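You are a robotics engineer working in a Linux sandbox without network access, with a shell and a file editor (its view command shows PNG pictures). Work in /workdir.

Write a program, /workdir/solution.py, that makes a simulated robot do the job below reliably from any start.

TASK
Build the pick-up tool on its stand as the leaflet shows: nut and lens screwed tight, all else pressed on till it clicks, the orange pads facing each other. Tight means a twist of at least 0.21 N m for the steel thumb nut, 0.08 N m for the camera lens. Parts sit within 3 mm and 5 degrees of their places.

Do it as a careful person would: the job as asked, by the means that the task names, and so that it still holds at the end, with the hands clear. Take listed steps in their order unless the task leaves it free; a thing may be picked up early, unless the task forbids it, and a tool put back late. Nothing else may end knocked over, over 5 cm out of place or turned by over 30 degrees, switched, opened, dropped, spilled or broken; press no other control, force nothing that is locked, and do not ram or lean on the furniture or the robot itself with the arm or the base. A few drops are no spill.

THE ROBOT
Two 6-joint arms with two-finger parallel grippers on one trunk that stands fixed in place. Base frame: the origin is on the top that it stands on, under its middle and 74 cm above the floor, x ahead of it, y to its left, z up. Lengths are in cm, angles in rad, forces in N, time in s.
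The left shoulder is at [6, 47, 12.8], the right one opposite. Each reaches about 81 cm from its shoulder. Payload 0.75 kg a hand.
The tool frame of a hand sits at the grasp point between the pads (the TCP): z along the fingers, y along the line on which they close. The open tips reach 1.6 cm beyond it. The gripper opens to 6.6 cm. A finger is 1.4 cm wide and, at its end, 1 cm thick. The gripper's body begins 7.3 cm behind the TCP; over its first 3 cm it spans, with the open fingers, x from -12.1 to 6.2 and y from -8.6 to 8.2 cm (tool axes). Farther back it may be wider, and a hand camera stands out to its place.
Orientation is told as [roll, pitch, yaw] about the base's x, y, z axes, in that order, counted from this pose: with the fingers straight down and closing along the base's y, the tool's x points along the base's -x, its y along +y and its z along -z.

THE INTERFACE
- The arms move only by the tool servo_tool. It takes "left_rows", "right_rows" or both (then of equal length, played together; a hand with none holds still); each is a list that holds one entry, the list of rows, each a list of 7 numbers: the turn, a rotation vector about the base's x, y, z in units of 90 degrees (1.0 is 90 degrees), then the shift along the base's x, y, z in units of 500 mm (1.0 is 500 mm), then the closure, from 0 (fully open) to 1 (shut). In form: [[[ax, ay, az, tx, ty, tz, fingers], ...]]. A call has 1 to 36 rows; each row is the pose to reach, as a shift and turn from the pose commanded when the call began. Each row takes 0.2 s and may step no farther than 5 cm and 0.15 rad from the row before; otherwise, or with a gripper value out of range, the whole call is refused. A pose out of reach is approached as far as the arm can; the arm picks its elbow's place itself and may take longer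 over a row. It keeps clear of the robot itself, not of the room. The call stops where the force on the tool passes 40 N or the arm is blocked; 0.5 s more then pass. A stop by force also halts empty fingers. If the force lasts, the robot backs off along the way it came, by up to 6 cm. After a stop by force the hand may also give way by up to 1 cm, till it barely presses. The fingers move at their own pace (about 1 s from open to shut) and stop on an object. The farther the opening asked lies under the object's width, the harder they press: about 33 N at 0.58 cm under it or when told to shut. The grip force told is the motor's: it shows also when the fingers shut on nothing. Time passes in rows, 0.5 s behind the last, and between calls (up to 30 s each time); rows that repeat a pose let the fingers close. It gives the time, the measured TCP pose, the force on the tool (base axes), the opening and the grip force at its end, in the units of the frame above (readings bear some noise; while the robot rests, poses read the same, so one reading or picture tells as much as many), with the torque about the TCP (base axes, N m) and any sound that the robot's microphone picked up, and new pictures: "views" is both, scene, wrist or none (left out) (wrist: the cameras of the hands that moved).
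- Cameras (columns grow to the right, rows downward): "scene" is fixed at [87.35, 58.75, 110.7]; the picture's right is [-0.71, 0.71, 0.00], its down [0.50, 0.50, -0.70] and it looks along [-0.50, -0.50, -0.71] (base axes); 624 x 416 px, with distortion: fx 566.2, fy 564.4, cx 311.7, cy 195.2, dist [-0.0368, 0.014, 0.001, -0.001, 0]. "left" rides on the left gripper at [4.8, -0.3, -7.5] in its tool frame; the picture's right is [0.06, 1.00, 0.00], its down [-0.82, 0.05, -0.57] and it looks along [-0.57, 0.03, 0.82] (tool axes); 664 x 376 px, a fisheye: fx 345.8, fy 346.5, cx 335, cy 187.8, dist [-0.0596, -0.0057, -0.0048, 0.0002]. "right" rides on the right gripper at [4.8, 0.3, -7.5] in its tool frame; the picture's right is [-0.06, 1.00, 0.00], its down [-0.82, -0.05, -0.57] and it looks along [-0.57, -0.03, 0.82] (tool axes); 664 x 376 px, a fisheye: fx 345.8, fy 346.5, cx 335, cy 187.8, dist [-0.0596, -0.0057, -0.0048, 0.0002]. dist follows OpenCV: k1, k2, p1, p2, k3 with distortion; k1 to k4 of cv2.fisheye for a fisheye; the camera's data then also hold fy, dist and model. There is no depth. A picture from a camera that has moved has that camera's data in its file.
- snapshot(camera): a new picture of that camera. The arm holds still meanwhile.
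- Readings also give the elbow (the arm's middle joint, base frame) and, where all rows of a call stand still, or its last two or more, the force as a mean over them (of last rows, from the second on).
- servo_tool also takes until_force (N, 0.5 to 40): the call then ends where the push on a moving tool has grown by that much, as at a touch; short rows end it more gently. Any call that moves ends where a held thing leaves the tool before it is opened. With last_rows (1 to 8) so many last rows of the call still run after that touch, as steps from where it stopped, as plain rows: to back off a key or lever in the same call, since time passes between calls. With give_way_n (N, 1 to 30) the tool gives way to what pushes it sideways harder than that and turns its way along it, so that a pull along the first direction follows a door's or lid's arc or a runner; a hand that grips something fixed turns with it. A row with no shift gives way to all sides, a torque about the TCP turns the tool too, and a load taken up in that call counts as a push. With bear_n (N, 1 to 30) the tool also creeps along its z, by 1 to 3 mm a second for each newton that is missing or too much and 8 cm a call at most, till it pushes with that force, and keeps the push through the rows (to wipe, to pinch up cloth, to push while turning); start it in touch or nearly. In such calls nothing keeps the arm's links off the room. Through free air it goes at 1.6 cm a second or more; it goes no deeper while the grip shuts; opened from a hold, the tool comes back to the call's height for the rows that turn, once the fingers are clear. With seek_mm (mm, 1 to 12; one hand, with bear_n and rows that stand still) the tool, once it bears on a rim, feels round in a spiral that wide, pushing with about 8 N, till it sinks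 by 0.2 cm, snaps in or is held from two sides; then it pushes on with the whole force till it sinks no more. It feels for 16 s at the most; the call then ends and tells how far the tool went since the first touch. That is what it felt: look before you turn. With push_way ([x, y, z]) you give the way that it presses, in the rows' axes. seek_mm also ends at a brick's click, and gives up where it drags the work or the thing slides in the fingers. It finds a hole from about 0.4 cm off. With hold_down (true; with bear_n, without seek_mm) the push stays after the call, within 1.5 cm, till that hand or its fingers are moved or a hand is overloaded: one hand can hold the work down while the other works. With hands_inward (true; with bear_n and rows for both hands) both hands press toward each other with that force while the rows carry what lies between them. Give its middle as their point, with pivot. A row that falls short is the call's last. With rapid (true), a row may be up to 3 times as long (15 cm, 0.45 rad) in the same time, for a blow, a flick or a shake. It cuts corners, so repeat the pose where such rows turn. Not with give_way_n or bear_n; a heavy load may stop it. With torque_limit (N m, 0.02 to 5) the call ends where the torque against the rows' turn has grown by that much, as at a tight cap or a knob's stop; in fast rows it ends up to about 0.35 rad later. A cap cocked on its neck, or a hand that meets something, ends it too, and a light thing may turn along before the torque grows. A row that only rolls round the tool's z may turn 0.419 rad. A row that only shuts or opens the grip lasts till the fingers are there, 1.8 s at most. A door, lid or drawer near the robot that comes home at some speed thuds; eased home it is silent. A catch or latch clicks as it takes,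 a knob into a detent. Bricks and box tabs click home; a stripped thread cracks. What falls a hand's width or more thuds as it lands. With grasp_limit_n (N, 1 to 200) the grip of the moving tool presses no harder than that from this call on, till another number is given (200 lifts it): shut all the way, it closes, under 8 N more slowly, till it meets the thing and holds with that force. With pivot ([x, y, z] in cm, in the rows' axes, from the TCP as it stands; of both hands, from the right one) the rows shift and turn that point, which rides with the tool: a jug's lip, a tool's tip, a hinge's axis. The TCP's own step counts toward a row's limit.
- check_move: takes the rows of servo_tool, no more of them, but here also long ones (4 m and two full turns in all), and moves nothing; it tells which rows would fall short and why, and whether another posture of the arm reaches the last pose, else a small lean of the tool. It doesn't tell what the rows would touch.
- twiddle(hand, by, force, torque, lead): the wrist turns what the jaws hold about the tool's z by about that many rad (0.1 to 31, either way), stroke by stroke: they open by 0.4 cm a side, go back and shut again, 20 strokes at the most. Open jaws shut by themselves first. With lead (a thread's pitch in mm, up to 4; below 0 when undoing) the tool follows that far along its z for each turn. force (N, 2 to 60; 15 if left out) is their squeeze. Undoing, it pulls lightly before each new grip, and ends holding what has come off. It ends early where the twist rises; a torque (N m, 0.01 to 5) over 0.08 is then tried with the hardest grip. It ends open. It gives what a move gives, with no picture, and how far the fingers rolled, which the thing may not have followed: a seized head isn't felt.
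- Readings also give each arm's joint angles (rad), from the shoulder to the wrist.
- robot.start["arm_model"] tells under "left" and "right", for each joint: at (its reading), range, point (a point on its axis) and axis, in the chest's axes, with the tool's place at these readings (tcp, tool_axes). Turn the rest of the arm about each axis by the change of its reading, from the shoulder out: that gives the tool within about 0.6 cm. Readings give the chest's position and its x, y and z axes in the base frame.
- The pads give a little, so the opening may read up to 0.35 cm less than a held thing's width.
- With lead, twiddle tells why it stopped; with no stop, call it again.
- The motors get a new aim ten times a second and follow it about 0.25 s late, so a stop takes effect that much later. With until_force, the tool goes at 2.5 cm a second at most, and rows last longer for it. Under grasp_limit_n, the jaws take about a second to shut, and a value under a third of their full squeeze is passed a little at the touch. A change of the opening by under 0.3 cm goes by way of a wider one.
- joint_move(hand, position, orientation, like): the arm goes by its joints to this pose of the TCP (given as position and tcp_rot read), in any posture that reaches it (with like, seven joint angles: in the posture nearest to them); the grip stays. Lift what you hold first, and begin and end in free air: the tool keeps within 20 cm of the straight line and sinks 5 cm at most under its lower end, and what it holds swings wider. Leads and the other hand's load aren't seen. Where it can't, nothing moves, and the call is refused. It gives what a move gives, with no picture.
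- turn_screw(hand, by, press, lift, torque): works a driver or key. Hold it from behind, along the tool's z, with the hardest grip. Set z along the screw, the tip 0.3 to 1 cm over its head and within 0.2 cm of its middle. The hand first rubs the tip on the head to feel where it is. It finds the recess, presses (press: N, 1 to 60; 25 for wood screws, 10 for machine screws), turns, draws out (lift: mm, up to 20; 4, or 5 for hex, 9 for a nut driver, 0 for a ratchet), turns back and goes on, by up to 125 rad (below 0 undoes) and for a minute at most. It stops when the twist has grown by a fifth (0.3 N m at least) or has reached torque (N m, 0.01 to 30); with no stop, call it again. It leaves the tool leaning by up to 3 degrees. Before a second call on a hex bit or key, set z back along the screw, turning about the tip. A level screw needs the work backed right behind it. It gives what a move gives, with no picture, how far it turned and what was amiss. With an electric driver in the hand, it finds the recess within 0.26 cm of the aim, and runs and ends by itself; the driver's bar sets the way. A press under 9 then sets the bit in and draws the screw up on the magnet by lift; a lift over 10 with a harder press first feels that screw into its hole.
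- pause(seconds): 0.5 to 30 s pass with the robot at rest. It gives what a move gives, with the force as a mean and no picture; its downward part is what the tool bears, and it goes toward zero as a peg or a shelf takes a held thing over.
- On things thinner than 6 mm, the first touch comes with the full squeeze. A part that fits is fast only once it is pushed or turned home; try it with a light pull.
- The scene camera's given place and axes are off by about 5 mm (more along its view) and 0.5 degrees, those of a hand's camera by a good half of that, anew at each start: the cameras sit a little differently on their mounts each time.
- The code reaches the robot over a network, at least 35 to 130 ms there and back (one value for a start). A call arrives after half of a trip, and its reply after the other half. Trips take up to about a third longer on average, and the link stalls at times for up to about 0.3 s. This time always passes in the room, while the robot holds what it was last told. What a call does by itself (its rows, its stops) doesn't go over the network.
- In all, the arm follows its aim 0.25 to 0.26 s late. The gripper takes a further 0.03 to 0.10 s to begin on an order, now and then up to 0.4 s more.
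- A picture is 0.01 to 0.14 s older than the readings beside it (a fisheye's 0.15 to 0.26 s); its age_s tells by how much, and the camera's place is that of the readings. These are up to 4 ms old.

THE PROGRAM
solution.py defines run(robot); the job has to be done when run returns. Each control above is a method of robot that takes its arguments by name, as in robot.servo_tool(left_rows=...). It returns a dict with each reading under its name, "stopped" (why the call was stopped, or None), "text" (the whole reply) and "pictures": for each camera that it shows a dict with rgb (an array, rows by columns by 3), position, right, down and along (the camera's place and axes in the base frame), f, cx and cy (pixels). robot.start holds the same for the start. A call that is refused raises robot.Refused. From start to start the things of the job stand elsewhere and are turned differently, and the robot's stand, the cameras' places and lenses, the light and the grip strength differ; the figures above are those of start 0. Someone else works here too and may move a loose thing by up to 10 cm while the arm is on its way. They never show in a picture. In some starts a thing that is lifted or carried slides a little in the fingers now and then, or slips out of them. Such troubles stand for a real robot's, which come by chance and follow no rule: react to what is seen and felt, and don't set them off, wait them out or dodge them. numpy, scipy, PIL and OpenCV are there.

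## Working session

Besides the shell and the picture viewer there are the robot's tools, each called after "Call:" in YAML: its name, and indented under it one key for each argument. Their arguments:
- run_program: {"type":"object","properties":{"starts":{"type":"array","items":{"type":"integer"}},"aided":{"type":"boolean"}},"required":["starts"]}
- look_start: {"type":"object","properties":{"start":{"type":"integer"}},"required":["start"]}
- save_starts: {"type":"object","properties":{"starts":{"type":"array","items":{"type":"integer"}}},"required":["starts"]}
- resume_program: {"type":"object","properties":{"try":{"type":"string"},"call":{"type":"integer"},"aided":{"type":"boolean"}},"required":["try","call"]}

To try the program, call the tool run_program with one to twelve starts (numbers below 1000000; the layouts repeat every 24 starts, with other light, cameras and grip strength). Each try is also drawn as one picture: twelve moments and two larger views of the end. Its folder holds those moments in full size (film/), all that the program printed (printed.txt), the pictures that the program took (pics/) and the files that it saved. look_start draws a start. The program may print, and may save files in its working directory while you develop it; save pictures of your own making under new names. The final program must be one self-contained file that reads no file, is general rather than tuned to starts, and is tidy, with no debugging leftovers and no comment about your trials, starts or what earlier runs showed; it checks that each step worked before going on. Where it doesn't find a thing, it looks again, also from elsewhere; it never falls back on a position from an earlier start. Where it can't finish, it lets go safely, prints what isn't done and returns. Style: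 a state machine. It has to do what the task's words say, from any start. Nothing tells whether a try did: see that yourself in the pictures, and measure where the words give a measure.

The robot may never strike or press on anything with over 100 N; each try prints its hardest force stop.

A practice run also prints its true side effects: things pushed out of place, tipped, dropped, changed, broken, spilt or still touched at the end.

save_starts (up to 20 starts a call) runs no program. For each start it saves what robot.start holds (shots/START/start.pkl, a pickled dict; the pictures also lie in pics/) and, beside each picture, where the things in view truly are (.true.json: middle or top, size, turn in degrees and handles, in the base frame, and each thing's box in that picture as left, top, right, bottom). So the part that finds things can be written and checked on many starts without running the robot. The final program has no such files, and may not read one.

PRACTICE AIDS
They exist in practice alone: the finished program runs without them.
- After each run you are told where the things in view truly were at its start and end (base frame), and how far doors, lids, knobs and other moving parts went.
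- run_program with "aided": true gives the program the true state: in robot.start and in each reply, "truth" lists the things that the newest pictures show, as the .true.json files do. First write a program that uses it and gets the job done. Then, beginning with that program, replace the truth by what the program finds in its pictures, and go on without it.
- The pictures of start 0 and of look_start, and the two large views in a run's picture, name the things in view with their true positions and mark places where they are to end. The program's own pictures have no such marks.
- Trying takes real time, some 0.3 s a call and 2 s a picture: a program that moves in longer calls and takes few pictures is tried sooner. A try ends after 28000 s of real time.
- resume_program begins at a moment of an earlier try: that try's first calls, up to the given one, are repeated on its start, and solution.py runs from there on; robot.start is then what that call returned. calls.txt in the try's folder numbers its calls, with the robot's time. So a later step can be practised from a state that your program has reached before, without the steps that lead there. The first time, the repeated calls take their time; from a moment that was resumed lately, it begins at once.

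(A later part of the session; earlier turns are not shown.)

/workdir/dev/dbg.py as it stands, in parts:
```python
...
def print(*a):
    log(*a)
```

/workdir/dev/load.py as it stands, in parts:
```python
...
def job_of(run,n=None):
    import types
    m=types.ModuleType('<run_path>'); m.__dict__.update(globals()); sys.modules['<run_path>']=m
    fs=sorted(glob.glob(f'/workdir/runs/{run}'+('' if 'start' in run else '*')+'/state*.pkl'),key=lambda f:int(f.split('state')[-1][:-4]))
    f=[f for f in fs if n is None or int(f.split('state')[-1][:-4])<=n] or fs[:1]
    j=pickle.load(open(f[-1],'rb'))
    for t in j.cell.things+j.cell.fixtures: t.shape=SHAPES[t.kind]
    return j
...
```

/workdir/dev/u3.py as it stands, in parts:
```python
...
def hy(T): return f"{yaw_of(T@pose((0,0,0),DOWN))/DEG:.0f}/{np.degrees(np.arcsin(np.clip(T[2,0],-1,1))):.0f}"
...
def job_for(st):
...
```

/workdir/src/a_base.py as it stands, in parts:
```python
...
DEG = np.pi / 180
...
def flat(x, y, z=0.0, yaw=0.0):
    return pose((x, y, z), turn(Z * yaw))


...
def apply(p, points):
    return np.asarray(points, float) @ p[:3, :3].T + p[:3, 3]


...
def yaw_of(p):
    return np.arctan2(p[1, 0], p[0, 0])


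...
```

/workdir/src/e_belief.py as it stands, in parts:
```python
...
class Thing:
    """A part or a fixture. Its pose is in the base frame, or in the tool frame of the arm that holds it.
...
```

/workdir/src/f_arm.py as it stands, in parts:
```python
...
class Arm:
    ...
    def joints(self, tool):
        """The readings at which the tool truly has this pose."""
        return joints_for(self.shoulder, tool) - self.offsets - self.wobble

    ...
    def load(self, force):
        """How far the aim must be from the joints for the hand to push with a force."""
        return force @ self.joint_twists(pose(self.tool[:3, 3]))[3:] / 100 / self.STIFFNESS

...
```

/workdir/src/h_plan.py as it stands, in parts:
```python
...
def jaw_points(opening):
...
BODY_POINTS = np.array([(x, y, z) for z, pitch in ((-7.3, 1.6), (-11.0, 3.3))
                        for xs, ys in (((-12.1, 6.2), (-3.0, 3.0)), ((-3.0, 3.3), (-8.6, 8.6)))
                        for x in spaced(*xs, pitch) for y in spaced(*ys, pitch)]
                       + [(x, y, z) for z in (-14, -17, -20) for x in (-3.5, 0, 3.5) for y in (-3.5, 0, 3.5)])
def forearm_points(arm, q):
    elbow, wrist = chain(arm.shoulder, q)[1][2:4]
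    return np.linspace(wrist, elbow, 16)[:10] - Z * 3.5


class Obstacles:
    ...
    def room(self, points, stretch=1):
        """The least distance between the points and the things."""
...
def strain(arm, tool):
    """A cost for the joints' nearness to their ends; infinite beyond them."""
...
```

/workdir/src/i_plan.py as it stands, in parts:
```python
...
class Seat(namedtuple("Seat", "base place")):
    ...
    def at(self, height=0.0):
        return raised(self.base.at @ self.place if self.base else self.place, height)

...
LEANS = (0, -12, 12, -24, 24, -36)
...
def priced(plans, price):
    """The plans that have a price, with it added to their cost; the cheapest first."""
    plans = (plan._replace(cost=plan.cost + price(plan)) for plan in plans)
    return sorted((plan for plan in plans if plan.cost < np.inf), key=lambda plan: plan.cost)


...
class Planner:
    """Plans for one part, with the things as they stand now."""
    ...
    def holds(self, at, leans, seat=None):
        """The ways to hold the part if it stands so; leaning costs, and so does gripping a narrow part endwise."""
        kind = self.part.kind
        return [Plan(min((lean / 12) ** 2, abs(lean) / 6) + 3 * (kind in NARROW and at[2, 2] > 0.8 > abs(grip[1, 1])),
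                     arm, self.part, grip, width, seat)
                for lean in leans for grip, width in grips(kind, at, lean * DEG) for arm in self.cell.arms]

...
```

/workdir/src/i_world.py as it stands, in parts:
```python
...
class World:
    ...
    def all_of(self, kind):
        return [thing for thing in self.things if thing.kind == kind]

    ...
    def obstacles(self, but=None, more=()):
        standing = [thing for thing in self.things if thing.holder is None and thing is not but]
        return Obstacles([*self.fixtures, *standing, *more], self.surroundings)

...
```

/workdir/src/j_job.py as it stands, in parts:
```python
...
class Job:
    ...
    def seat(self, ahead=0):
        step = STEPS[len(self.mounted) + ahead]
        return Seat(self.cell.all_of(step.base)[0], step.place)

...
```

```bash
cd /workdir && cat src/j_job.py; cat dev/u3.py; cat dev/dbg.py; cat dev/wrap.py dev/quiet.py dev/load.py
```

```text
# ----------------------------------------------------------------------------------------
# The job, as a state machine
# ----------------------------------------------------------------------------------------

Step = namedtuple("Step", "kind base place")
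STEPS = [
    Step("plate", "stand", flat(0, 0, STAND_TOP)),
    Step("nut", "stand", flat(0, 0, STAND_TOP + 2.4)),
    Step("blue coupling", "plate", flat(0.8, -3.8, 0.8)),
    Step("red coupling", "plate", flat(-2.6, -3.8, 0.8)),
    Step("vacuum block", "plate", flat(6.2, 3.3, 0.8)),
    Step("gripper body", "plate", flat(6.2, -1.8, 0.8)),
    Step("camera", "plate", flat(-6.6, 0, 0.8)),
    Step("lens", "camera", flat(0, 0, 4.45)),
    Step("cup", "vacuum block", flat(-1.6, 0, 5.45)),
    Step("cup", "vacuum block", flat(1.6, 0, 5.45)),
    Step("finger", "gripper body", flat(-1.6, 0, 4.05)),
    Step("finger", "gripper body", flat(1.6, 0, 4.05, np.pi)),
    Step("ring light", "lens", flat(0, 0, 2.05)),
    Step("diffuser", "ring light", flat(0, 0, 0.9)),
]

State = Enum("State", "SURVEY SEARCH CHOOSE PICK SET_DOWN INSERT CHECK PRESS TIGHTEN RESEAT RECOVER PARK END")


class Job:
    """Each state is a method that does its work and gives the next state; any trouble leads to RECOVER."""

    MOST_TROUBLES = 12

    def __init__(self, robot):
        self.cell = Cell(robot)
        self.mounted, self.spots, self.reseated = [], [], []
        self.plan = self.home = self.handled = None
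        self.troubles, self.moves, self.pushes, self.surveyed, self.fast = 0, 0, 0, False, False

    def run(self, state=State.SURVEY):
        while state is not State.END:
            try:
                state = getattr(self, state.name.lower())()
            except (Trouble, self.cell.robot.Refused) as trouble:
                print(f"Trouble: {trouble}.")
                self.troubles += 1
                state = State.RECOVER if self.troubles < self.MOST_TROUBLES + 4 else State.END
        left = [step.kind for step in STEPS[len(self.mounted):]]
        if left:
            print("Not mounted:", ", ".join(left))
        if self.unclipped() > 0:
            print("Not all the mounted parts are clicked in.")
        elif not left:
            print("The tool is built.")

    def unclipped(self):
        """How many of the mounted parts have come unclipped, by the sounds that were heard."""
        return sum(clicks(part.kind) for part in self.mounted) - sum(arm.snaps - arm.pops for arm in self.cell.arms)

    def lose(self, part):
        """Gives up the belief on where a part is, so that it will be searched for."""
        if part in self.cell.things:
            self.cell.drop(part)
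            self.spots.append(part.at[:3, 3] * (1, 1, 0))

    def survey(self):
        self.cell.survey()
        self.surveyed = True
        return State.SEARCH

    def search(self):
        self.plan, spots, self.spots = None, self.spots, []
        needed = [kind for step in STEPS[len(self.mounted):][:1] for kind in (step.kind, step.base)]
        self.cell.search(needed, spots)
        if needed and not (self.loose_parts() and self.cell.all_of(needed[1])):
            print("Not found:", ", ".join(self.cell.missing()))
            return State.PARK
        return State.CHOOSE

    def loose_parts(self):
        """The parts at hand for the next step."""
        return [part for part in self.cell.all_of(STEPS[len(self.mounted)].kind) if part not in self.mounted]

    def seat(self, ahead=0):
        step = STEPS[len(self.mounted) + ahead]
        return Seat(self.cell.all_of(step.base)[0], step.place)

    def plan_for(self, part, ahead=0):
        return Planner(self.cell, part).mounting(self.seat(ahead), 5 + 8 * self.moves)

    def sequel_cost(self, plan):
        """The cost of mounting the other part of a pair after the one of this plan."""
        part = plan.part
        at, part.at = part.at, self.seat().at()
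        sequel = self.plan_for(next(other for other in self.loose_parts() if other is not part), 1)
        part.at = at
        return sequel.cost if sequel else 99

    def choose(self):
        self.plan = None
        if self.unclipped() <= 0:
            self.reseated = []
        elif len(self.reseated) < 16:
            return State.RESEAT
        if len(self.mounted) == len(STEPS) or self.troubles >= self.MOST_TROUBLES:
            return State.PARK
        parts = self.loose_parts()
        plans = list(filter(None, map(self.plan_for, parts)))
        if not plans:
            self.troubles += 3
            for part in parts:
                self.lose(part)
            raise Trouble(f"no hand can get at the {parts[0].kind}")
        self.plan = priced(plans, self.sequel_cost)[0] if len(plans) > 1 else plans[0]
        return State.PICK

    def pick(self):
        self.handled = self.plan.part
        self.handled.base = None
        self.cell.approach(self.plan, SURE - 0.05 - 0.04 * min(self.troubles, 4))
        self.home = Seat(None, self.handled.at)
        self.cell.lift(self.plan)
        return State.INSERT if self.plan.seat.base else State.SET_DOWN

    def set_down(self):
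        self.cell.set_down(self.plan.arm, self.plan.seat)
        self.lose(self.plan.part)
        self.troubles, self.moves = self.troubles + 1, self.moves + 1
        return State.SEARCH

    def insert(self):
        cell, arm, part, seat = self.cell, self.plan.arm, self.plan.part, self.plan.seat
        self.pushes = 0
        self.fast = cell.insert(arm, seat) or part.kind == "plate"
        cell.withdraw(arm, cell.let_go(arm, seat, resting_height(part.kind)))
        return State.CHECK

    def check(self):
        """A part that sits in its place is made fast if it is not yet; any other is taken up anew."""
        part = self.plan.part
        height = 0.3 if self.fast else HANDLING[part.kind].inside + 0.1
        if not self.cell.sits(self.plan.arm, part, self.plan.seat, height) or not self.fast and self.pushes == 2:
            print(f"Trouble: the {part.kind} does not sit in its place.")
            self.troubles, part.base = self.troubles + 2, None
            if part.support < GOOD_FIT:
                self.lose(part)
            return State.SEARCH
        if not self.fast:
            return State.TIGHTEN if part.kind in THREADS else State.PRESS
        self.mounted.append(part)
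        self.troubles, self.moves, self.cell.failed = 0, 0, []
        return State.SEARCH

    def press(self):
        self.pushes += 1
        self.fast = self.cell.push_home(self.plan.arm, self.plan.part)
        if self.fast:
            self.cell.rest_on(self.plan.part, self.plan.seat)
        return State.CHECK

    def tighten(self):
        self.cell.screw(self.plan.arm, self.plan.part, self.plan.seat)
        self.fast = True
        return State.CHECK

    def reseat(self):
        """Tries the clipped parts in turn, first those near and under the part that was handled last."""
        part = min((part for part in self.mounted if clicks(part.kind)),
                   key=lambda part: 2 * self.reseated.count(part) + 1.2 * len(part.stack()) + max(0, gap(part, self.handled) + 3))
        self.reseated.append(part)
        plan = Planner(self.cell, part).regripping()
        if not plan or self.cell.reseat(plan):
            self.reseated += [part] * 2
        return State.CHOOSE

    def recover(self):
        cell, plan = self.cell, self.plan
        for arm in cell.arms:
            cell.back_off(arm)
        if plan and plan.arm.held:
            if self.troubles % 4 == 0 or self.troubles >= self.MOST_TROUBLES or 0 < plan.part.support < HELD_FIT:
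                self.plan = plan._replace(seat=self.home)
                cell.failed.append((plan.arm, self.home.at() @ plan.grip))
            return State.INSERT if self.plan.seat.base else State.SET_DOWN
        if self.troubles >= self.MOST_TROUBLES:
            return State.PARK
        if plan and plan.part in cell.things:
            if plan.part.base:
                return State.CHECK
            cell.failed.append((plan.arm, plan.part.at @ plan.grip))
            self.lose(plan.part)
        return State.SEARCH if self.surveyed else State.SURVEY

    def park(self):
        for arm in self.cell.arms:
            self.cell.park(arm)
        return State.END


def run(robot):
    Job(robot).run()
# offline planning over all layouts from the true poses (no guard unless online)
import sys
if 'Job' not in globals(): exec(open('/workdir/dev/load.py').read())
cv2.setNumThreads(1)
def hy(T): return f"{yaw_of(T@pose((0,0,0),DOWN))/DEG:.0f}/{np.degrees(np.arcsin(np.clip(T[2,0],-1,1))):.0f}"
def desc(p):
    if p is None: return 'NONE'
    return f"{p.arm.side[0]}{p.cost:.0f} {hy(p.part.at@p.grip)}>{hy(p.seat.at()@p.grip)}"+('' if p.seat.base else f' MOVE{tuple(int(v) for v in p.seat.place[:2,3])} t{tilt_of(p.seat.place)/DEG:.0f} drop{p.seat.place[2,3]+p.part.shape.lowest(p.seat.place[:3,:3]):.1f}')
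def all_truth(st):
    th={}
    for c in ['scene','left','right']:
        for t in json.load(open(f'/workdir/shots/{st%24}/pics/000_{c}.true.json'))['things']: th[(t['name'],tuple(t['centre']))]=t
    return list(th.values())
def fake_guard(arm,tool,slack=0):
    r=np.hypot(*(tool[:2,3]-arm.shoulder[:2])); body=apply(tool,BODY_POINTS)
    return r>12+slack and np.hypot(*(body[:,:2]-arm.shoulder[:2]).T).min()>8.3+slack and np.hypot(*body[:,:2].T).min()>6+slack
def job_for(st):
    job=Job(Fake(pickle.load(open(f'/workdir/shots/{st%24}/start.pkl','rb')))); W=job.cell; W.allowed=fake_guard; T=all_truth(st); back=st%24 in(0,11,13)
    for t in T:
        if t['name'] in KIND:
            k=KIND[t['name']]; at=true_pose(t)
            if t['tilt']>45: at=flat(*t['centre'][:2],0,t['yaw']*DEG)@resting_poses(k)[2 if t['tilt']<88 else 3][0]
            W.add(k,at,spread(1,1))
    ys=range(0,6) if back else range(-7,5)
    best=max(ys,key=lambda y:min(SHAPES['stand'].distance(apply(inverse(flat(22.3 if back else 12.7,y,0,90*DEG)),[t.at[:3,3]]))[0]-t.shape.radius for t in W.things))
    W.add('stand',flat(22.3 if back else 12.7,best,0,(90 if back else -90)*DEG),spread(1,1))
    C=Surroundings.CELLS; risen=(C[...,0]>43) if back else (C[...,0]<-8)
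    for a in W.arms: risen|=np.hypot(C[...,0]-6,C[...,1]-a.shoulder[1])<11
    for t in T:
        if t['name']=='leaflet' and not back:
            l=apply(inverse(flat(*t['centre'][:2],0,t['yaw']*DEG)),C); risen|=(abs(l[...,0])<t['size'][0]/2)&(abs(l[...,1])<t['size'][1]/2)
    risen=risen.astype(np.uint8); o,i=(np.minimum(cv2.distanceTransform(p,cv2.DIST_L2,5),99) for p in (1-risen,risen)); W.surroundings.inland=o-i
    return job
def dry_run(job,upto=14):
    out=[]; W=job.cell
    while len(job.mounted)<upto:
        t0=time.time(); step=STEPS[len(job.mounted)]; parts=job.loose_parts()
        if not parts: parts=[W.add(step.kind,flat(24,-60),spread(1,1))]; p=None; d='absent'
        else:
            try: job.handled=parts[0]; job.troubles=0; W.drop,drop=(lambda t:None),W.drop; job.unclipped=lambda:0; job.choose(); p=job.plan
            except Trouble: p=None
            finally: W.drop=drop
            d=desc(p)
        part=p.part if p else parts[0]
        out.append(f"{step.kind[:4]}{tuple(int(v) for v in part.at[:2,3])} {d}".replace(', ',',')+(f' {time.time()-t0:.0f}s' if time.time()-t0>6 else ''))
        if p and not p.seat.base and job.moves<3:
            pl=p.seat.place; job.moves+=1
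            if tilt_of(pl)<min(45*DEG,part.shape.tipping) or tilt_of(pl)<part.shape.tipping-10*DEG: part.at=flat(*pl[:2,3],0,yaw_of(pl))
            else: part.at=raised(pl,-pl[2,3]-part.shape.lowest(pl[:3,:3]))
            continue
        part.at=job.seat().at(); part.base=job.seat().base; job.mounted.append(part); job.moves=0
    return out
if __name__=='__main__':
    for st in map(int,sys.argv[1:]):
        t0=time.time(); job=job_for(st); out=dry_run(job)
        cam=job.cell.all_of('camera')[0]
        print(st,f'{time.time()-t0:.0f}s','; '.join(out),'| regrip',desc(Planner(job.cell,cam).regripping())[:16],flush=True)
import os,glob,functools
cv2.setNumThreads(1)
R=None; _print=print
def log(*a): _print(f'[{R.n} {R.last["t"]:.0f}s]',*a,flush=True)
def hy(T): return f"{yaw_of(T@pose((0,0,0),DOWN))/DEG:.0f}/{np.degrees(np.arcsin(np.clip(T[2,0],-1,1))):.0f}"
def desc(p): return f"{p.part.kind} {p.part.at[:2,3].round()} {p.arm.side[0]} c{p.cost:.1f} w{p.width:.2f} {hy(p.part.at@p.grip)}>{hy(p.seat.at()@p.grip)}"+('' if p.seat.base else f' MOVE to {p.seat.place[:3,3]} up{p.seat.place[2,2]:.1f}')
def rel(seat,at):
    d=inverse(seat.at())@at; return np.r_[d[:3,3]*10,np.degrees([np.arctan2(d[0,2],d[2,2]),np.arctan2(d[1,2],d[2,2]),yaw_of(d)])].round(1)
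def hook(cls,name):
    def deco(after):
        f=getattr(cls,name)
        @functools.wraps(f)
        def g(s,*a,**k):
            r=f(s,*a,**k); after(r,s,*a,**k); return r
        setattr(cls,name,g)
    return deco
_obs=World.observe
def observe(s,a,loose=()):
    was=a.held.at if a.held else None
    r=_obs(s,a,loose)
    log(' see',' '.join(f'{t.kind[:4]}:{t.support*100:.0f}' for t in s.things if t.support), f'SLID {(a.held.at-was)[:3,3]*10} {twist_between(was,a.held.at)[:3]/DEG}' if a.held and np.linalg.norm((a.held.at-was)[:3,3])>.15 else '')
    return r
World.observe=observe
@hook(World,'merit')
def _(r,s,shot,t): log(' merit',t.kind,round(r,2))
@hook(World,'prune')
def _(r,s): log('SURVEY missing',s.missing())
@hook(World,'sightings')
def _(r,s,shots,least): log(' sightings',least,' '.join(f"{k[:4]}{m:.2f}({at[0,3]:.0f},{at[1,3]:.0f},{at[2,3]:.1f},t{np.degrees(np.arccos(at[2,2])):.0f})" for m,k,at in r[:6]))
TR=[]
_miss=Arm.miss
def trace(name):
    f=getattr(Arm,name)
    def g(s,*a,**k):
        goal=a[0]; tr=[]; ramp=s.ramp
        def ramp2(*aa,**kk):
            r=ramp(*aa,**kk); tr.append(-_miss(s,goal)*10); return r
        tr.append(-_miss(s,goal)*10); s.ramp=ramp2; sn=s.snaps
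        try: r=f(s,*a,**k)
        finally: del s.ramp
        s.last_sink=tr[-1]
        if name=='press' or s.held or not r or len(a)>1:
            log(f' {name}',r if name=='sink' else a[1],'SNAP' if s.snaps>sn else '',' '.join('%.1f/%.0f'%(t[2],np.hypot(*t[:2])*10) for t in tr),'xy',tr[-1][:2].round(1))
        return r
    setattr(Arm,name,g)
for _n in ('sink','press'): trace(_n)
@hook(Cell,'insert')
def _(r,s,a,seat): log(' inserted',r,rel(seat,a.tool@a.held.at),'grip',a.reply[a.side+'_grasp_force'])
@hook(Cell,'stroke')
def _(r,s,a,angle,rows,sq,tw): log(f' stroke {r[0]:.2f}/{angle:.2f} {r[1]} sq{sq} tw{tw} at',a.last_sink.round(1))
@hook(Cell,'stroke_range')
def _(r,s,a,part): log(' range',np.round(r,2),'at',round(a.q[5],2))
@hook(Arm,'reset_aim')
def _(r,s): log(' reset_aim')
@hook(Job,'check')
def _(r,s):
    p=s.plan; tr=[t for t in truth_list(R.truth or []) if KIND[t['name']]==p.part.kind]
    t=min(tr,key=lambda t:np.hypot(*(p.part.at[:2,3]-t['centre'][:2])),default=None)
    log('CHECK',p.part.kind,r.name,f'sup{p.part.support:.2f}',rel(p.seat,p.part.at),'' if t is None else f"true {t['centre'][:2]} z{t['foot_top_z'][0]} yaw{t['yaw']} tilt{t['tilt']}")
_choose=Job.choose
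def choose(s):
    register(); r=s.cell.robot
    for o in s.cell.arms+[s.cell]: o.robot=None
    pickle.dump(s,open(f'state{R.nread}.pkl','wb'))
    for o in s.cell.arms+[s.cell]: o.robot=r
    n=R.nread; t0=time.time(); st=_choose(s); log(f'== state{n} real {time.time()-R.t0:.0f}s',desc(s.plan) if st is State.PICK else st.name,f'({time.time()-t0:.0f}s)'); return st
Job.choose=choose
def run(robot):
    global R
    R=Logged(robot); R.nread=0; rec=R._rec
    def _rec(name,kw,r):
        rec(name,kw,r)
        if 'left_position' in r:
            R.nread=R.n; R.last=r
            if r.get('heard') or r['stopped'] or 'out of reach' in r['text']: log('  !',r.get('heard') or '',(r['stopped'] or notes(r)[:160]*(not r.get('heard'))).replace('; the commanded pose is now the measured one',''))
    R._rec=_rec
    if robot.start['t']>0:
        run_,n=open('/workdir/dev/resume.txt').read().split(); job=load_state(run_,int(n)); c=job.cell; R.n=R.nread=int(n)
        for o in c.arms+[c]: o.robot=R
        for t in c.things+c.fixtures: t.shape=SHAPES[t.kind]
        for a in c.arms: a.take(robot.start)
        for a in c.arms:
            if np.abs(a.aim-a.q).max()>.045: a.sag=np.array([0,-.02,.005,0,-.015,0]); a.lead=np.zeros(6); a.reset_aim(); a.hold(2); a.free=True
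        job.run(State.CHOOSE)
    else: Job(R).run()
    log('END real',round(time.time()-R.t0))
def print(*a):
    log(*a)
import pickle, time, sys, traceback
np.set_printoptions(precision=2,suppress=True,linewidth=170)
class Logged:
    def __init__(s,robot,n=0):
        s.Refused=robot.Refused; s._r=robot; s.start=robot.start; s.n=n; s.f=open('calls.pkl','wb'); s.truth={}; s.last=robot.start; s._rec('start',{},robot.start); s.t0=time.time()
    def _rec(s,name,kw,r):
        import os; os.makedirs('snaps',exist_ok=True); q=dict(r); q['pictures']={}
        for h,p in (r.get('pictures') or {}).items():
            cv2.imwrite(f'snaps/{s.n}_{h}.png',np.ascontiguousarray(p['rgb'][...,::-1]),[cv2.IMWRITE_PNG_COMPRESSION,1]); q['pictures'][h]={**p,'rgb':f'snaps/{s.n}_{h}.png'}
        pickle.dump((s.n,name,kw,q),s.f); s.f.flush()
        if r.get('truth') and r.get('pictures'): s.truth=r['truth']
    def __getattr__(s,name):
        def call(**kw):
            s.n+=1
            r=getattr(s._r,name)(**kw); s._rec(name,kw,r)
            if 'left_position' in r: s.last=r
            return r
        return call
def notes(r): return ' | '.join(l for l in r['text'].split('\n') if not l.startswith(('t:','left_','right_','chest','left joints allow','right joints allow')))
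KIND={'adapter plate':'plate','steel thumb nut':'nut','red air coupling':'red coupling','blue air coupling':'blue coupling','black camera':'camera','camera lens':'lens','ring light':'ring light','white diffuser':'diffuser','gripper body':'gripper body','vacuum block':'vacuum block','gripper finger':'finger','suction cup':'cup','finger rest':'rest'}
def true_pose(t):
    return flat(t['centre'][0],t['centre'][1],t['foot_top_z'][0],t['yaw']*DEG)@flat(-0.15*(t['name']=='gripper finger'),0)
def truth_list(tr):
    if isinstance(tr,dict): tr=tr.get('things') or [t for v in tr.values() if isinstance(v,list) for t in v]
    return [t for t in tr if t['name'] in KIND]
def register():
    import types
    m=types.ModuleType('<run_path>'); m.__dict__.update(globals()); sys.modules['<run_path>']=m
def load_state(run,n):
    import glob
    register(); return pickle.load(open(glob.glob(f'/workdir/runs/{run}*/state{n}.pkl')[0],'rb'))
_out=open('log.txt','w')
def log(*a):
    s=' '.join(map(str,(f'[{R.n} {R.last["t"]:.0f}s]',*a))); _out.write(s+'\n'); _out.flush()
    if str(a[0]).startswith(('Trouble','Not','No ','The ','END')): _print(s)
import sys,glob,pickle,json,time
sys.path.insert(0,'/workdir'); sys.path.insert(0,'/workdir/dev')
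from mont import mont
ORDER=[l.strip() for l in open('/workdir/src/ORDER') if l.strip()]
for _f in ORDER: exec(compile(open('/workdir/src/'+_f).read(),'/workdir/src/'+_f,'exec'))
np.set_printoptions(precision=2,suppress=True,linewidth=170)
def read_pose(r,h): return pose(r[h+'_position'],Rotation.from_euler('xyz',r[h+'_tcp_rot']).as_matrix()@DOWN)
def cam_pose(p):
    u,_,v=np.linalg.svd(np.array([p['right'],p['down'],p['along']],float).T); return pose(p['position'],u@v)
def nominal_mount(h):
    s=1 if h=='right' else -1
    u,_,v=np.linalg.svd(np.array([[-.06*s,.998,0],[-.817,-.049*s,-.575],[-.574,-.034*s,.818]]).T); return pose((4.75,.29*s,-7.55),u@v)
_L={}
def mkview(r,h):
    p=r['pictures'][h]; k=(p['f'],p['cx'])
    if k not in _L: _L[k]=Lens(p)
    v=View(p,_L[k],nominal_mount(h),r[h+'_gripper_width']); v.read=read_pose(r,h); v.cam=v.read@nominal_mount(h); v.h=h; v.r=r; v.rgb=p['rgb']; return v
def old_views(runs=('005_start2','006_start2')):
    out={}
    for run in runs:
        for i,e in enumerate(pickle.load(open(f'/workdir/runs/{run}/log.pkl','rb'))):
            for h in ['left','right']:
                if h in e['r'].get('pictures',{}): out[f'{run[:3]}.{i}{h[0]}']=mkview(e['r'],h)
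    return out
def draw(v,items,size=None,zoom=2,centre=None,on_table=False):
    """items: (shape, seen_at[, colour]); size: crop around first item"""
    pts=[(Outline(v,it[0],it[1]).pixels,it[2] if len(it)>2 else (0,0,255)) for it in items]
    im=np.ascontiguousarray(v.rgb[...,::-1]); o=np.zeros(2); wh=np.array([664,376])*zoom
    if size:
        P=pts[0][0] if len(pts[0][0]) else np.array([[330.,180]]); c=(P.min(0)+P.max(0))/2; wh=np.array(size if np.ndim(size) else (size,size)); zoom=min(wh/(P.max(0)-P.min(0)+24)); o=c-wh/2/zoom
    im=cv2.warpAffine(im,np.array([[1/zoom,0,o[0]],[0,1/zoom,o[1]]]),tuple(int(k) for k in wh),flags=cv2.INTER_CUBIC|cv2.WARP_INVERSE_MAP)
    for P,c in pts:
        for u in (P-o)*zoom: cv2.circle(im,(int(u[0]*16),int(u[1]*16)),16,c,-1,cv2.LINE_AA,4)
    return np.ascontiguousarray(im[::-1,::-1])
def rectify(v,seen_at,z,xr,yr,res=0.02):
    xs,ys=np.meshgrid(np.arange(xr[0],xr[1],res),np.arange(yr[1],yr[0],-res))
    uv=v.lens.project(apply(seen_at,np.dstack([xs,ys,0*xs+z]))).astype(np.float32)
    im=cv2.remap(np.ascontiguousarray(v.rgb[...,::-1]),uv,None,cv2.INTER_CUBIC)
    for x in range(int(xr[0]),int(xr[1])+1):
        for y in range(int(yr[0]),int(yr[1])+1):
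            cv2.drawMarker(im,(int(round((x-xr[0])/res)),int(round((yr[1]-y)/res))),(0,0,255) if x%5==0 and y%5==0 else (0,200,0),cv2.MARKER_CROSS,7)
    return im
SH={'left':np.array([6,47,12.8]),'right':np.array([6,-47,12.8])}
def calls(run):
    f=open(glob.glob(f'/workdir/runs/{run}'+('' if 'start' in run else '*')+'/calls.pkl')[0],'rb'); out=[]
    while True:
        try: out.append(pickle.load(f))
        except Exception: return out
        ps=out[-1][3].get('pictures') or {}
        for h in ps:
            if isinstance(ps[h]['rgb'],str): ps[h]=LazyPic(ps[h]); ps[h].dir=f.name.rsplit('/',1)[0]
class LazyPic(dict):
    def __getitem__(s,k):
        v=dict.__getitem__(s,k)
        return np.ascontiguousarray(cv2.imread(s.dir+'/'+v)[...,::-1]) if k=='rgb' else v
def notes(r): return ' | '.join(l for l in r['text'].split('\n') if not l.startswith(('t:','left_','right_','chest','left joints allow','right joints allow')))
exec(open('/workdir/dev/wrap.py').read())
np.set_printoptions(precision=2,suppress=True,linewidth=170)
class Fake:
    def __init__(s,start): s.start=start
def truth_of(start):
    th={}
    for c in ['scene','left','right']:
        for t in json.load(open(f'/workdir/shots/{start%24}/pics/000_{c}.true.json'))['things']: th[(t['name'],tuple(t['centre']))]=t
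    return [t for t in th.values() if t['name'] in KIND]
def replay(run):
    """yields (n, arm, view) for each snapshot, keeping the arms' readings up to date"""
    C=calls(run); B=Belief(); arms={h:Arm(Fake(C[0][3]),h,B) for h in SH}
    def gen():
        for n,name,kw,r in C[1:]:
            if 'left_position' in r:
                for a in arms.values(): a.take(r)
            if name=='snapshot' and kw['camera'] in arms:
                a=arms[kw['camera']]; p=r['pictures'][a.side]; v=View(p,a.lens,a.mount,a.opening); v.rgb=p['rgb']; v.h=a.side; yield n,a,v
    return B,arms,gen()
def job_of(run,n=None):
    import types
    m=types.ModuleType('<run_path>'); m.__dict__.update(globals()); sys.modules['<run_path>']=m
    fs=sorted(glob.glob(f'/workdir/runs/{run}'+('' if 'start' in run else '*')+'/state*.pkl'),key=lambda f:int(f.split('state')[-1][:-4]))
    f=[f for f in fs if n is None or int(f.split('state')[-1][:-4])<=n] or fs[:1]
    j=pickle.load(open(f[-1],'rb'))
    for t in j.cell.things+j.cell.fixtures: t.shape=SHAPES[t.kind]
    return j
def shot_of(W,C,n):
    _,name,kw,r=C[n]; a=W.arms[kw['camera']=='right']; last=[c[3] for c in C[:n] if 'left_position' in c[3]][-1]; a.take(last)
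    v=View(r['pictures'][a.side],a.lens,a.mount,a.opening); v.rgb=r['pictures'][a.side]['rgb']; return Shot(a,a.q,v)
```

```bash
cd /workdir && cat > dev/u4.py <<'EOF'
exec(open('/workdir/dev/u3.py').read().split("if __name__")[0])
def breakdown(arm,tool,opening,obs):
    body, jaws = apply(tool, BODY_POINTS), apply(tool, jaw_points(round(opening, 1)))
    return dict(strain=round(float(strain(arm,tool)),1),jaw=round(float(obs.room(jaws,3)),2),body=round(float(obs.room(body)),2),fore=round(float(obs.room(forearm_points(arm,arm.joints(tool)))-1.5),2),low=round(float(body[:,2].min()),1),sur=round(float(obs.surroundings.room(body)),1))
if __name__=='__main__':
  st=int(sys.argv[1]); job=job_for(st); W=job.cell
  part=W.all_of('plate')[0]; print(part.at[:3,3],yaw_of(part.at)/DEG, W.all_of('stand')[0].at[:3,3])
  P=Planner(W,part); seat=job.seat()
  hs=P.holds(flat(0,0),LEANS,seat); print(len(hs))
  pl=priced(hs,P.placing_cost); print(len(pl))
  for p in [h for h in hs if h.cost==0]:
    print(p.arm.side,hy(seat.at()@p.grip),round(p.width,2),breakdown(p.arm,seat.at()@p.grip,p.width+.8,W.obstacles(part,[Thing('plate',seat.at())])),'|',breakdown(p.arm,part.at@p.grip,p.width+1.2,P.obstacles))
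EOF
python3 dev/u4.py 10
```

```text
[ 5.8 24.   0. ] -70.0 [12.7  2.   0. ]
72
7
left -90/0 5.91 {'strain': 0.0, 'jaw': -0.05, 'body': 0.1, 'fore': 7.31, 'low': 14.1, 'sur': 19.9} | {'strain': 0.0, 'jaw': 0.51, 'body': 6.05, 'fore': 7.5, 'low': 9.8, 'sur': 10.1}
right -90/0 5.91 {'strain': inf, 'jaw': -0.05, 'body': 0.1, 'fore': 6.85, 'low': 14.1, 'sur': 19.9} | {'strain': inf, 'jaw': 0.51, 'body': 6.05, 'fore': 0.79, 'low': 9.8, 'sur': 10.1}
left -60/0 3.8 {'strain': 0.0, 'jaw': 0.12, 'body': 0.65, 'fore': 7.5, 'low': 14.1, 'sur': 20.5} | {'strain': 0.0, 'jaw': -0.05, 'body': 6.99, 'fore': 7.5, 'low': 9.8, 'sur': 9.8}
right -60/0 3.8 {'strain': 0.2, 'jaw': 0.12, 'body': 0.65, 'fore': 7.5, 'low': 14.1, 'sur': 20.5} | {'strain': inf, 'jaw': -0.05, 'body': 6.99, 'fore': 1.43, 'low': 9.8, 'sur': 9.8}
left 75/0 3.8 {'strain': 0.6, 'jaw': -0.1, 'body': 0.69, 'fore': 7.5, 'low': 14.1, 'sur': 20.4} | {'strain': inf, 'jaw': 0.41, 'body': 3.82, 'fore': 7.5, 'low': 9.8, 'sur': 5.8}
right 75/0 3.8 {'strain': 0.0, 'jaw': -0.1, 'body': 0.69, 'fore': 7.5, 'low': 14.1, 'sur': 20.4} | {'strain': inf, 'jaw': 0.41, 'body': 3.82, 'fore': 1.43, 'low': 9.8, 'sur': 5.8}
left 90/0 5.91 {'strain': inf, 'jaw': -0.05, 'body': 0.06, 'fore': 7.31, 'low': 14.1, 'sur': 19.9} | {'strain': 0.6, 'jaw': 0.51, 'body': 4.25, 'fore': 7.5, 'low': 9.8, 'sur': 6.4}
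right 90/0 5.91 {'strain': 0.0, 'jaw': -0.05, 'body': 0.06, 'fore': 6.85, 'low': 14.1, 'sur': 19.9} | {'strain': inf, 'jaw': 0.51, 'body': 4.25, 'fore': 0.79, 'low': 9.8, 'sur': 6.4}
left 120/0 3.8 {'strain': 0.7, 'jaw': 0.18, 'body': 0.76, 'fore': 7.5, 'low': 14.1, 'sur': 20.6} | {'strain': 0.0, 'jaw': 0.24, 'body': 7.8, 'fore': 7.5, 'low': 9.8, 'sur': 9.1}
right 120/0 3.8 {'strain': 0.0, 'jaw': 0.18, 'body': 0.76, 'fore': 7.5, 'low': 14.1, 'sur': 20.6} | {'strain': inf, 'jaw': 0.24, 'body': 7.8, 'fore': 1.43, 'low': 9.8, 'sur': 9.1}
left -105/0 3.8 {'strain': 0.0, 'jaw': 0.04, 'body': 0.85, 'fore': 7.5, 'low': 14.1, 'sur': 20.5} | {'strain': 0.0, 'jaw': 0.6, 'body': 6.06, 'fore': 7.5, 'low': 9.8, 'sur': 11.4}
right -105/0 3.8 {'strain': inf, 'jaw': 0.04, 'body': 0.85, 'fore': 7.5, 'low': 14.1, 'sur': 20.5} | {'strain': inf, 'jaw': 0.6, 'body': 6.06, 'fore': 1.43, 'low': 9.8, 'sur': 11.4}
```

```bash
cd /workdir && grep -h "== state.*plate" runs/04[12]*/log.txt; grep -n -A22 "^def span" src_bak8/h_plan.py; python3 - <<'EOF'
exec(open('/workdir/dev/load.py').read())
for r in ['041_start0','041_start1','041_start2','041_start7','042_start10','042_start11','042_start14','042_start15','042_start5','042_start6']:
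    try:
        j=job_of(r,0); s=j.cell.all_of('stand')[0]; print(r,s.at[:3,3],yaw_of(s.at)/DEG)
    except Exception as e: print(r,e)
EOF
```

```text
[34 84s] == state31 real 120s plate [ 31. -28.] r c9.0 w3.80 75/-0>75/-0 (3s)
[36 75s] == state31 real 98s plate [ 9. 24.] l c11.3 w3.80 37/0>-106/0 (4s)
[36 86s] == state31 real 114s plate [ 4. 18.] l c13.1 w3.80 -113/0>-106/-0 (4s)
[36 77s] == state31 real 101s plate [ 5. 19.] l c13.3 w3.80 -89/-0>-105/-0 (4s)
[40 82s] == state37 real 120s plate [ 5. 24.] l c19.2 w3.81 140/0>120/0 (2s)
[30 60s] == state27 real 95s plate [ 17. -15.] r c12.7 w3.80 176/0>-60/0 (5s)
[36 87s] == state31 real 129s plate [ 8. 23.] l c24.9 w3.80 47/24>74/24 (6s)
[32 66s] == state27 real 91s plate [ 4. 26.] l c16.5 w3.80 -28/0>121/0 (7s)
[54 86s] == state51 real 123s plate [ 4. 19.] l c19.3 w3.81 -31/-0>121/0 (1s)
[36 74s] == state31 real 104s plate [ 7. 16.] l c17.7 w3.80 -149/0>119/0 (5s)
[36 77s] == state31 real 117s plate [13. 29.] l c16.1 w3.80 177/-12>120/-12 (4s)
[193 268s] == state190 real 370s plate [13. 29.] l c19.2 w3.80 -169/-12>120/-12 (1s)
49:def span(shape, grip):
50-    """Where the two pads of a hand meet a shape, along the line on which they close."""
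51-    pad = apply(grip, [(x, 0, z) for x in np.linspace(-0.6, 0.6, 5) for z in np.linspace(-0.6, TIP - 0.05, 12)])
52-    eyes = apply(grip, [(0, -200, 0), (0, 200, 0)])
53-    return [side * 200 * (1 - shape.cast(eye, pad - eye)[0].min()) for side, eye in zip((-1, 1), eyes)]
54-
55-
56-def grips(part, lean):
57-    """The hand's poses, in the part's frame, that take it as it stands or lies; each with the width held."""
58-    how, axis = HANDLING[part.kind], part.at[:3, 2]
59-    yaws = how.yaws + yaw_of(part.at) if abs(axis[2]) > 0.9 else HALVES + np.arctan2(axis[1], axis[0])
60-    height = how.tips + 0.7 if axis[2] > 0.9 else LYING_GRIPS.get(part.kind, how.tips + 0.7)
61-    floor = part.at[2, 3] + part.shape.lowest(part.at[:3, :3])
62-    for yaw in yaws:
63-        tool = downward(*apply(part.at, (0, 0, height)), yaw, lean) @ flat(0, 0, 0.7 - TIP)
64-        tool = raised(tool, max(0, floor + 0.15 - apply(tool, jaw_points(2))[:, 2].min()))
65-        low, high = span(part.shape, inverse(part.at) @ tool)
66-        if 0.5 < high - low < FULL_OPENING - 0.6:
67-            yield inverse(part.at) @ tool @ flat(0, (low + high) / 2), high - low
68-
69-
70-@cache
71-def jaw_points(opening):
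041_start0 [22.87  1.21  0.01] 89.85436037022447
041_start1 [12.38 -6.28  0.07] -91.1620882074926
041_start2 [12.85 -5.75  0.01] -90.78698840089166
041_start7 [12.29 -5.91  0.04] -89.85406962492107
042_start10 [11.98  4.04  0.04] -89.62756613136462
042_start11 [22.17  1.13  0.  ] 90.19613013335032
042_start14 [12.34 -1.11 -0.06] -90.42622008067183
042_start15 [12.12 -5.71  0.01] -89.31025458372989
042_start5 [12.38 -6.11  0.12] -90.51482354087823
042_start6 [12.75 -0.86  0.04] -89.93766086442862
```

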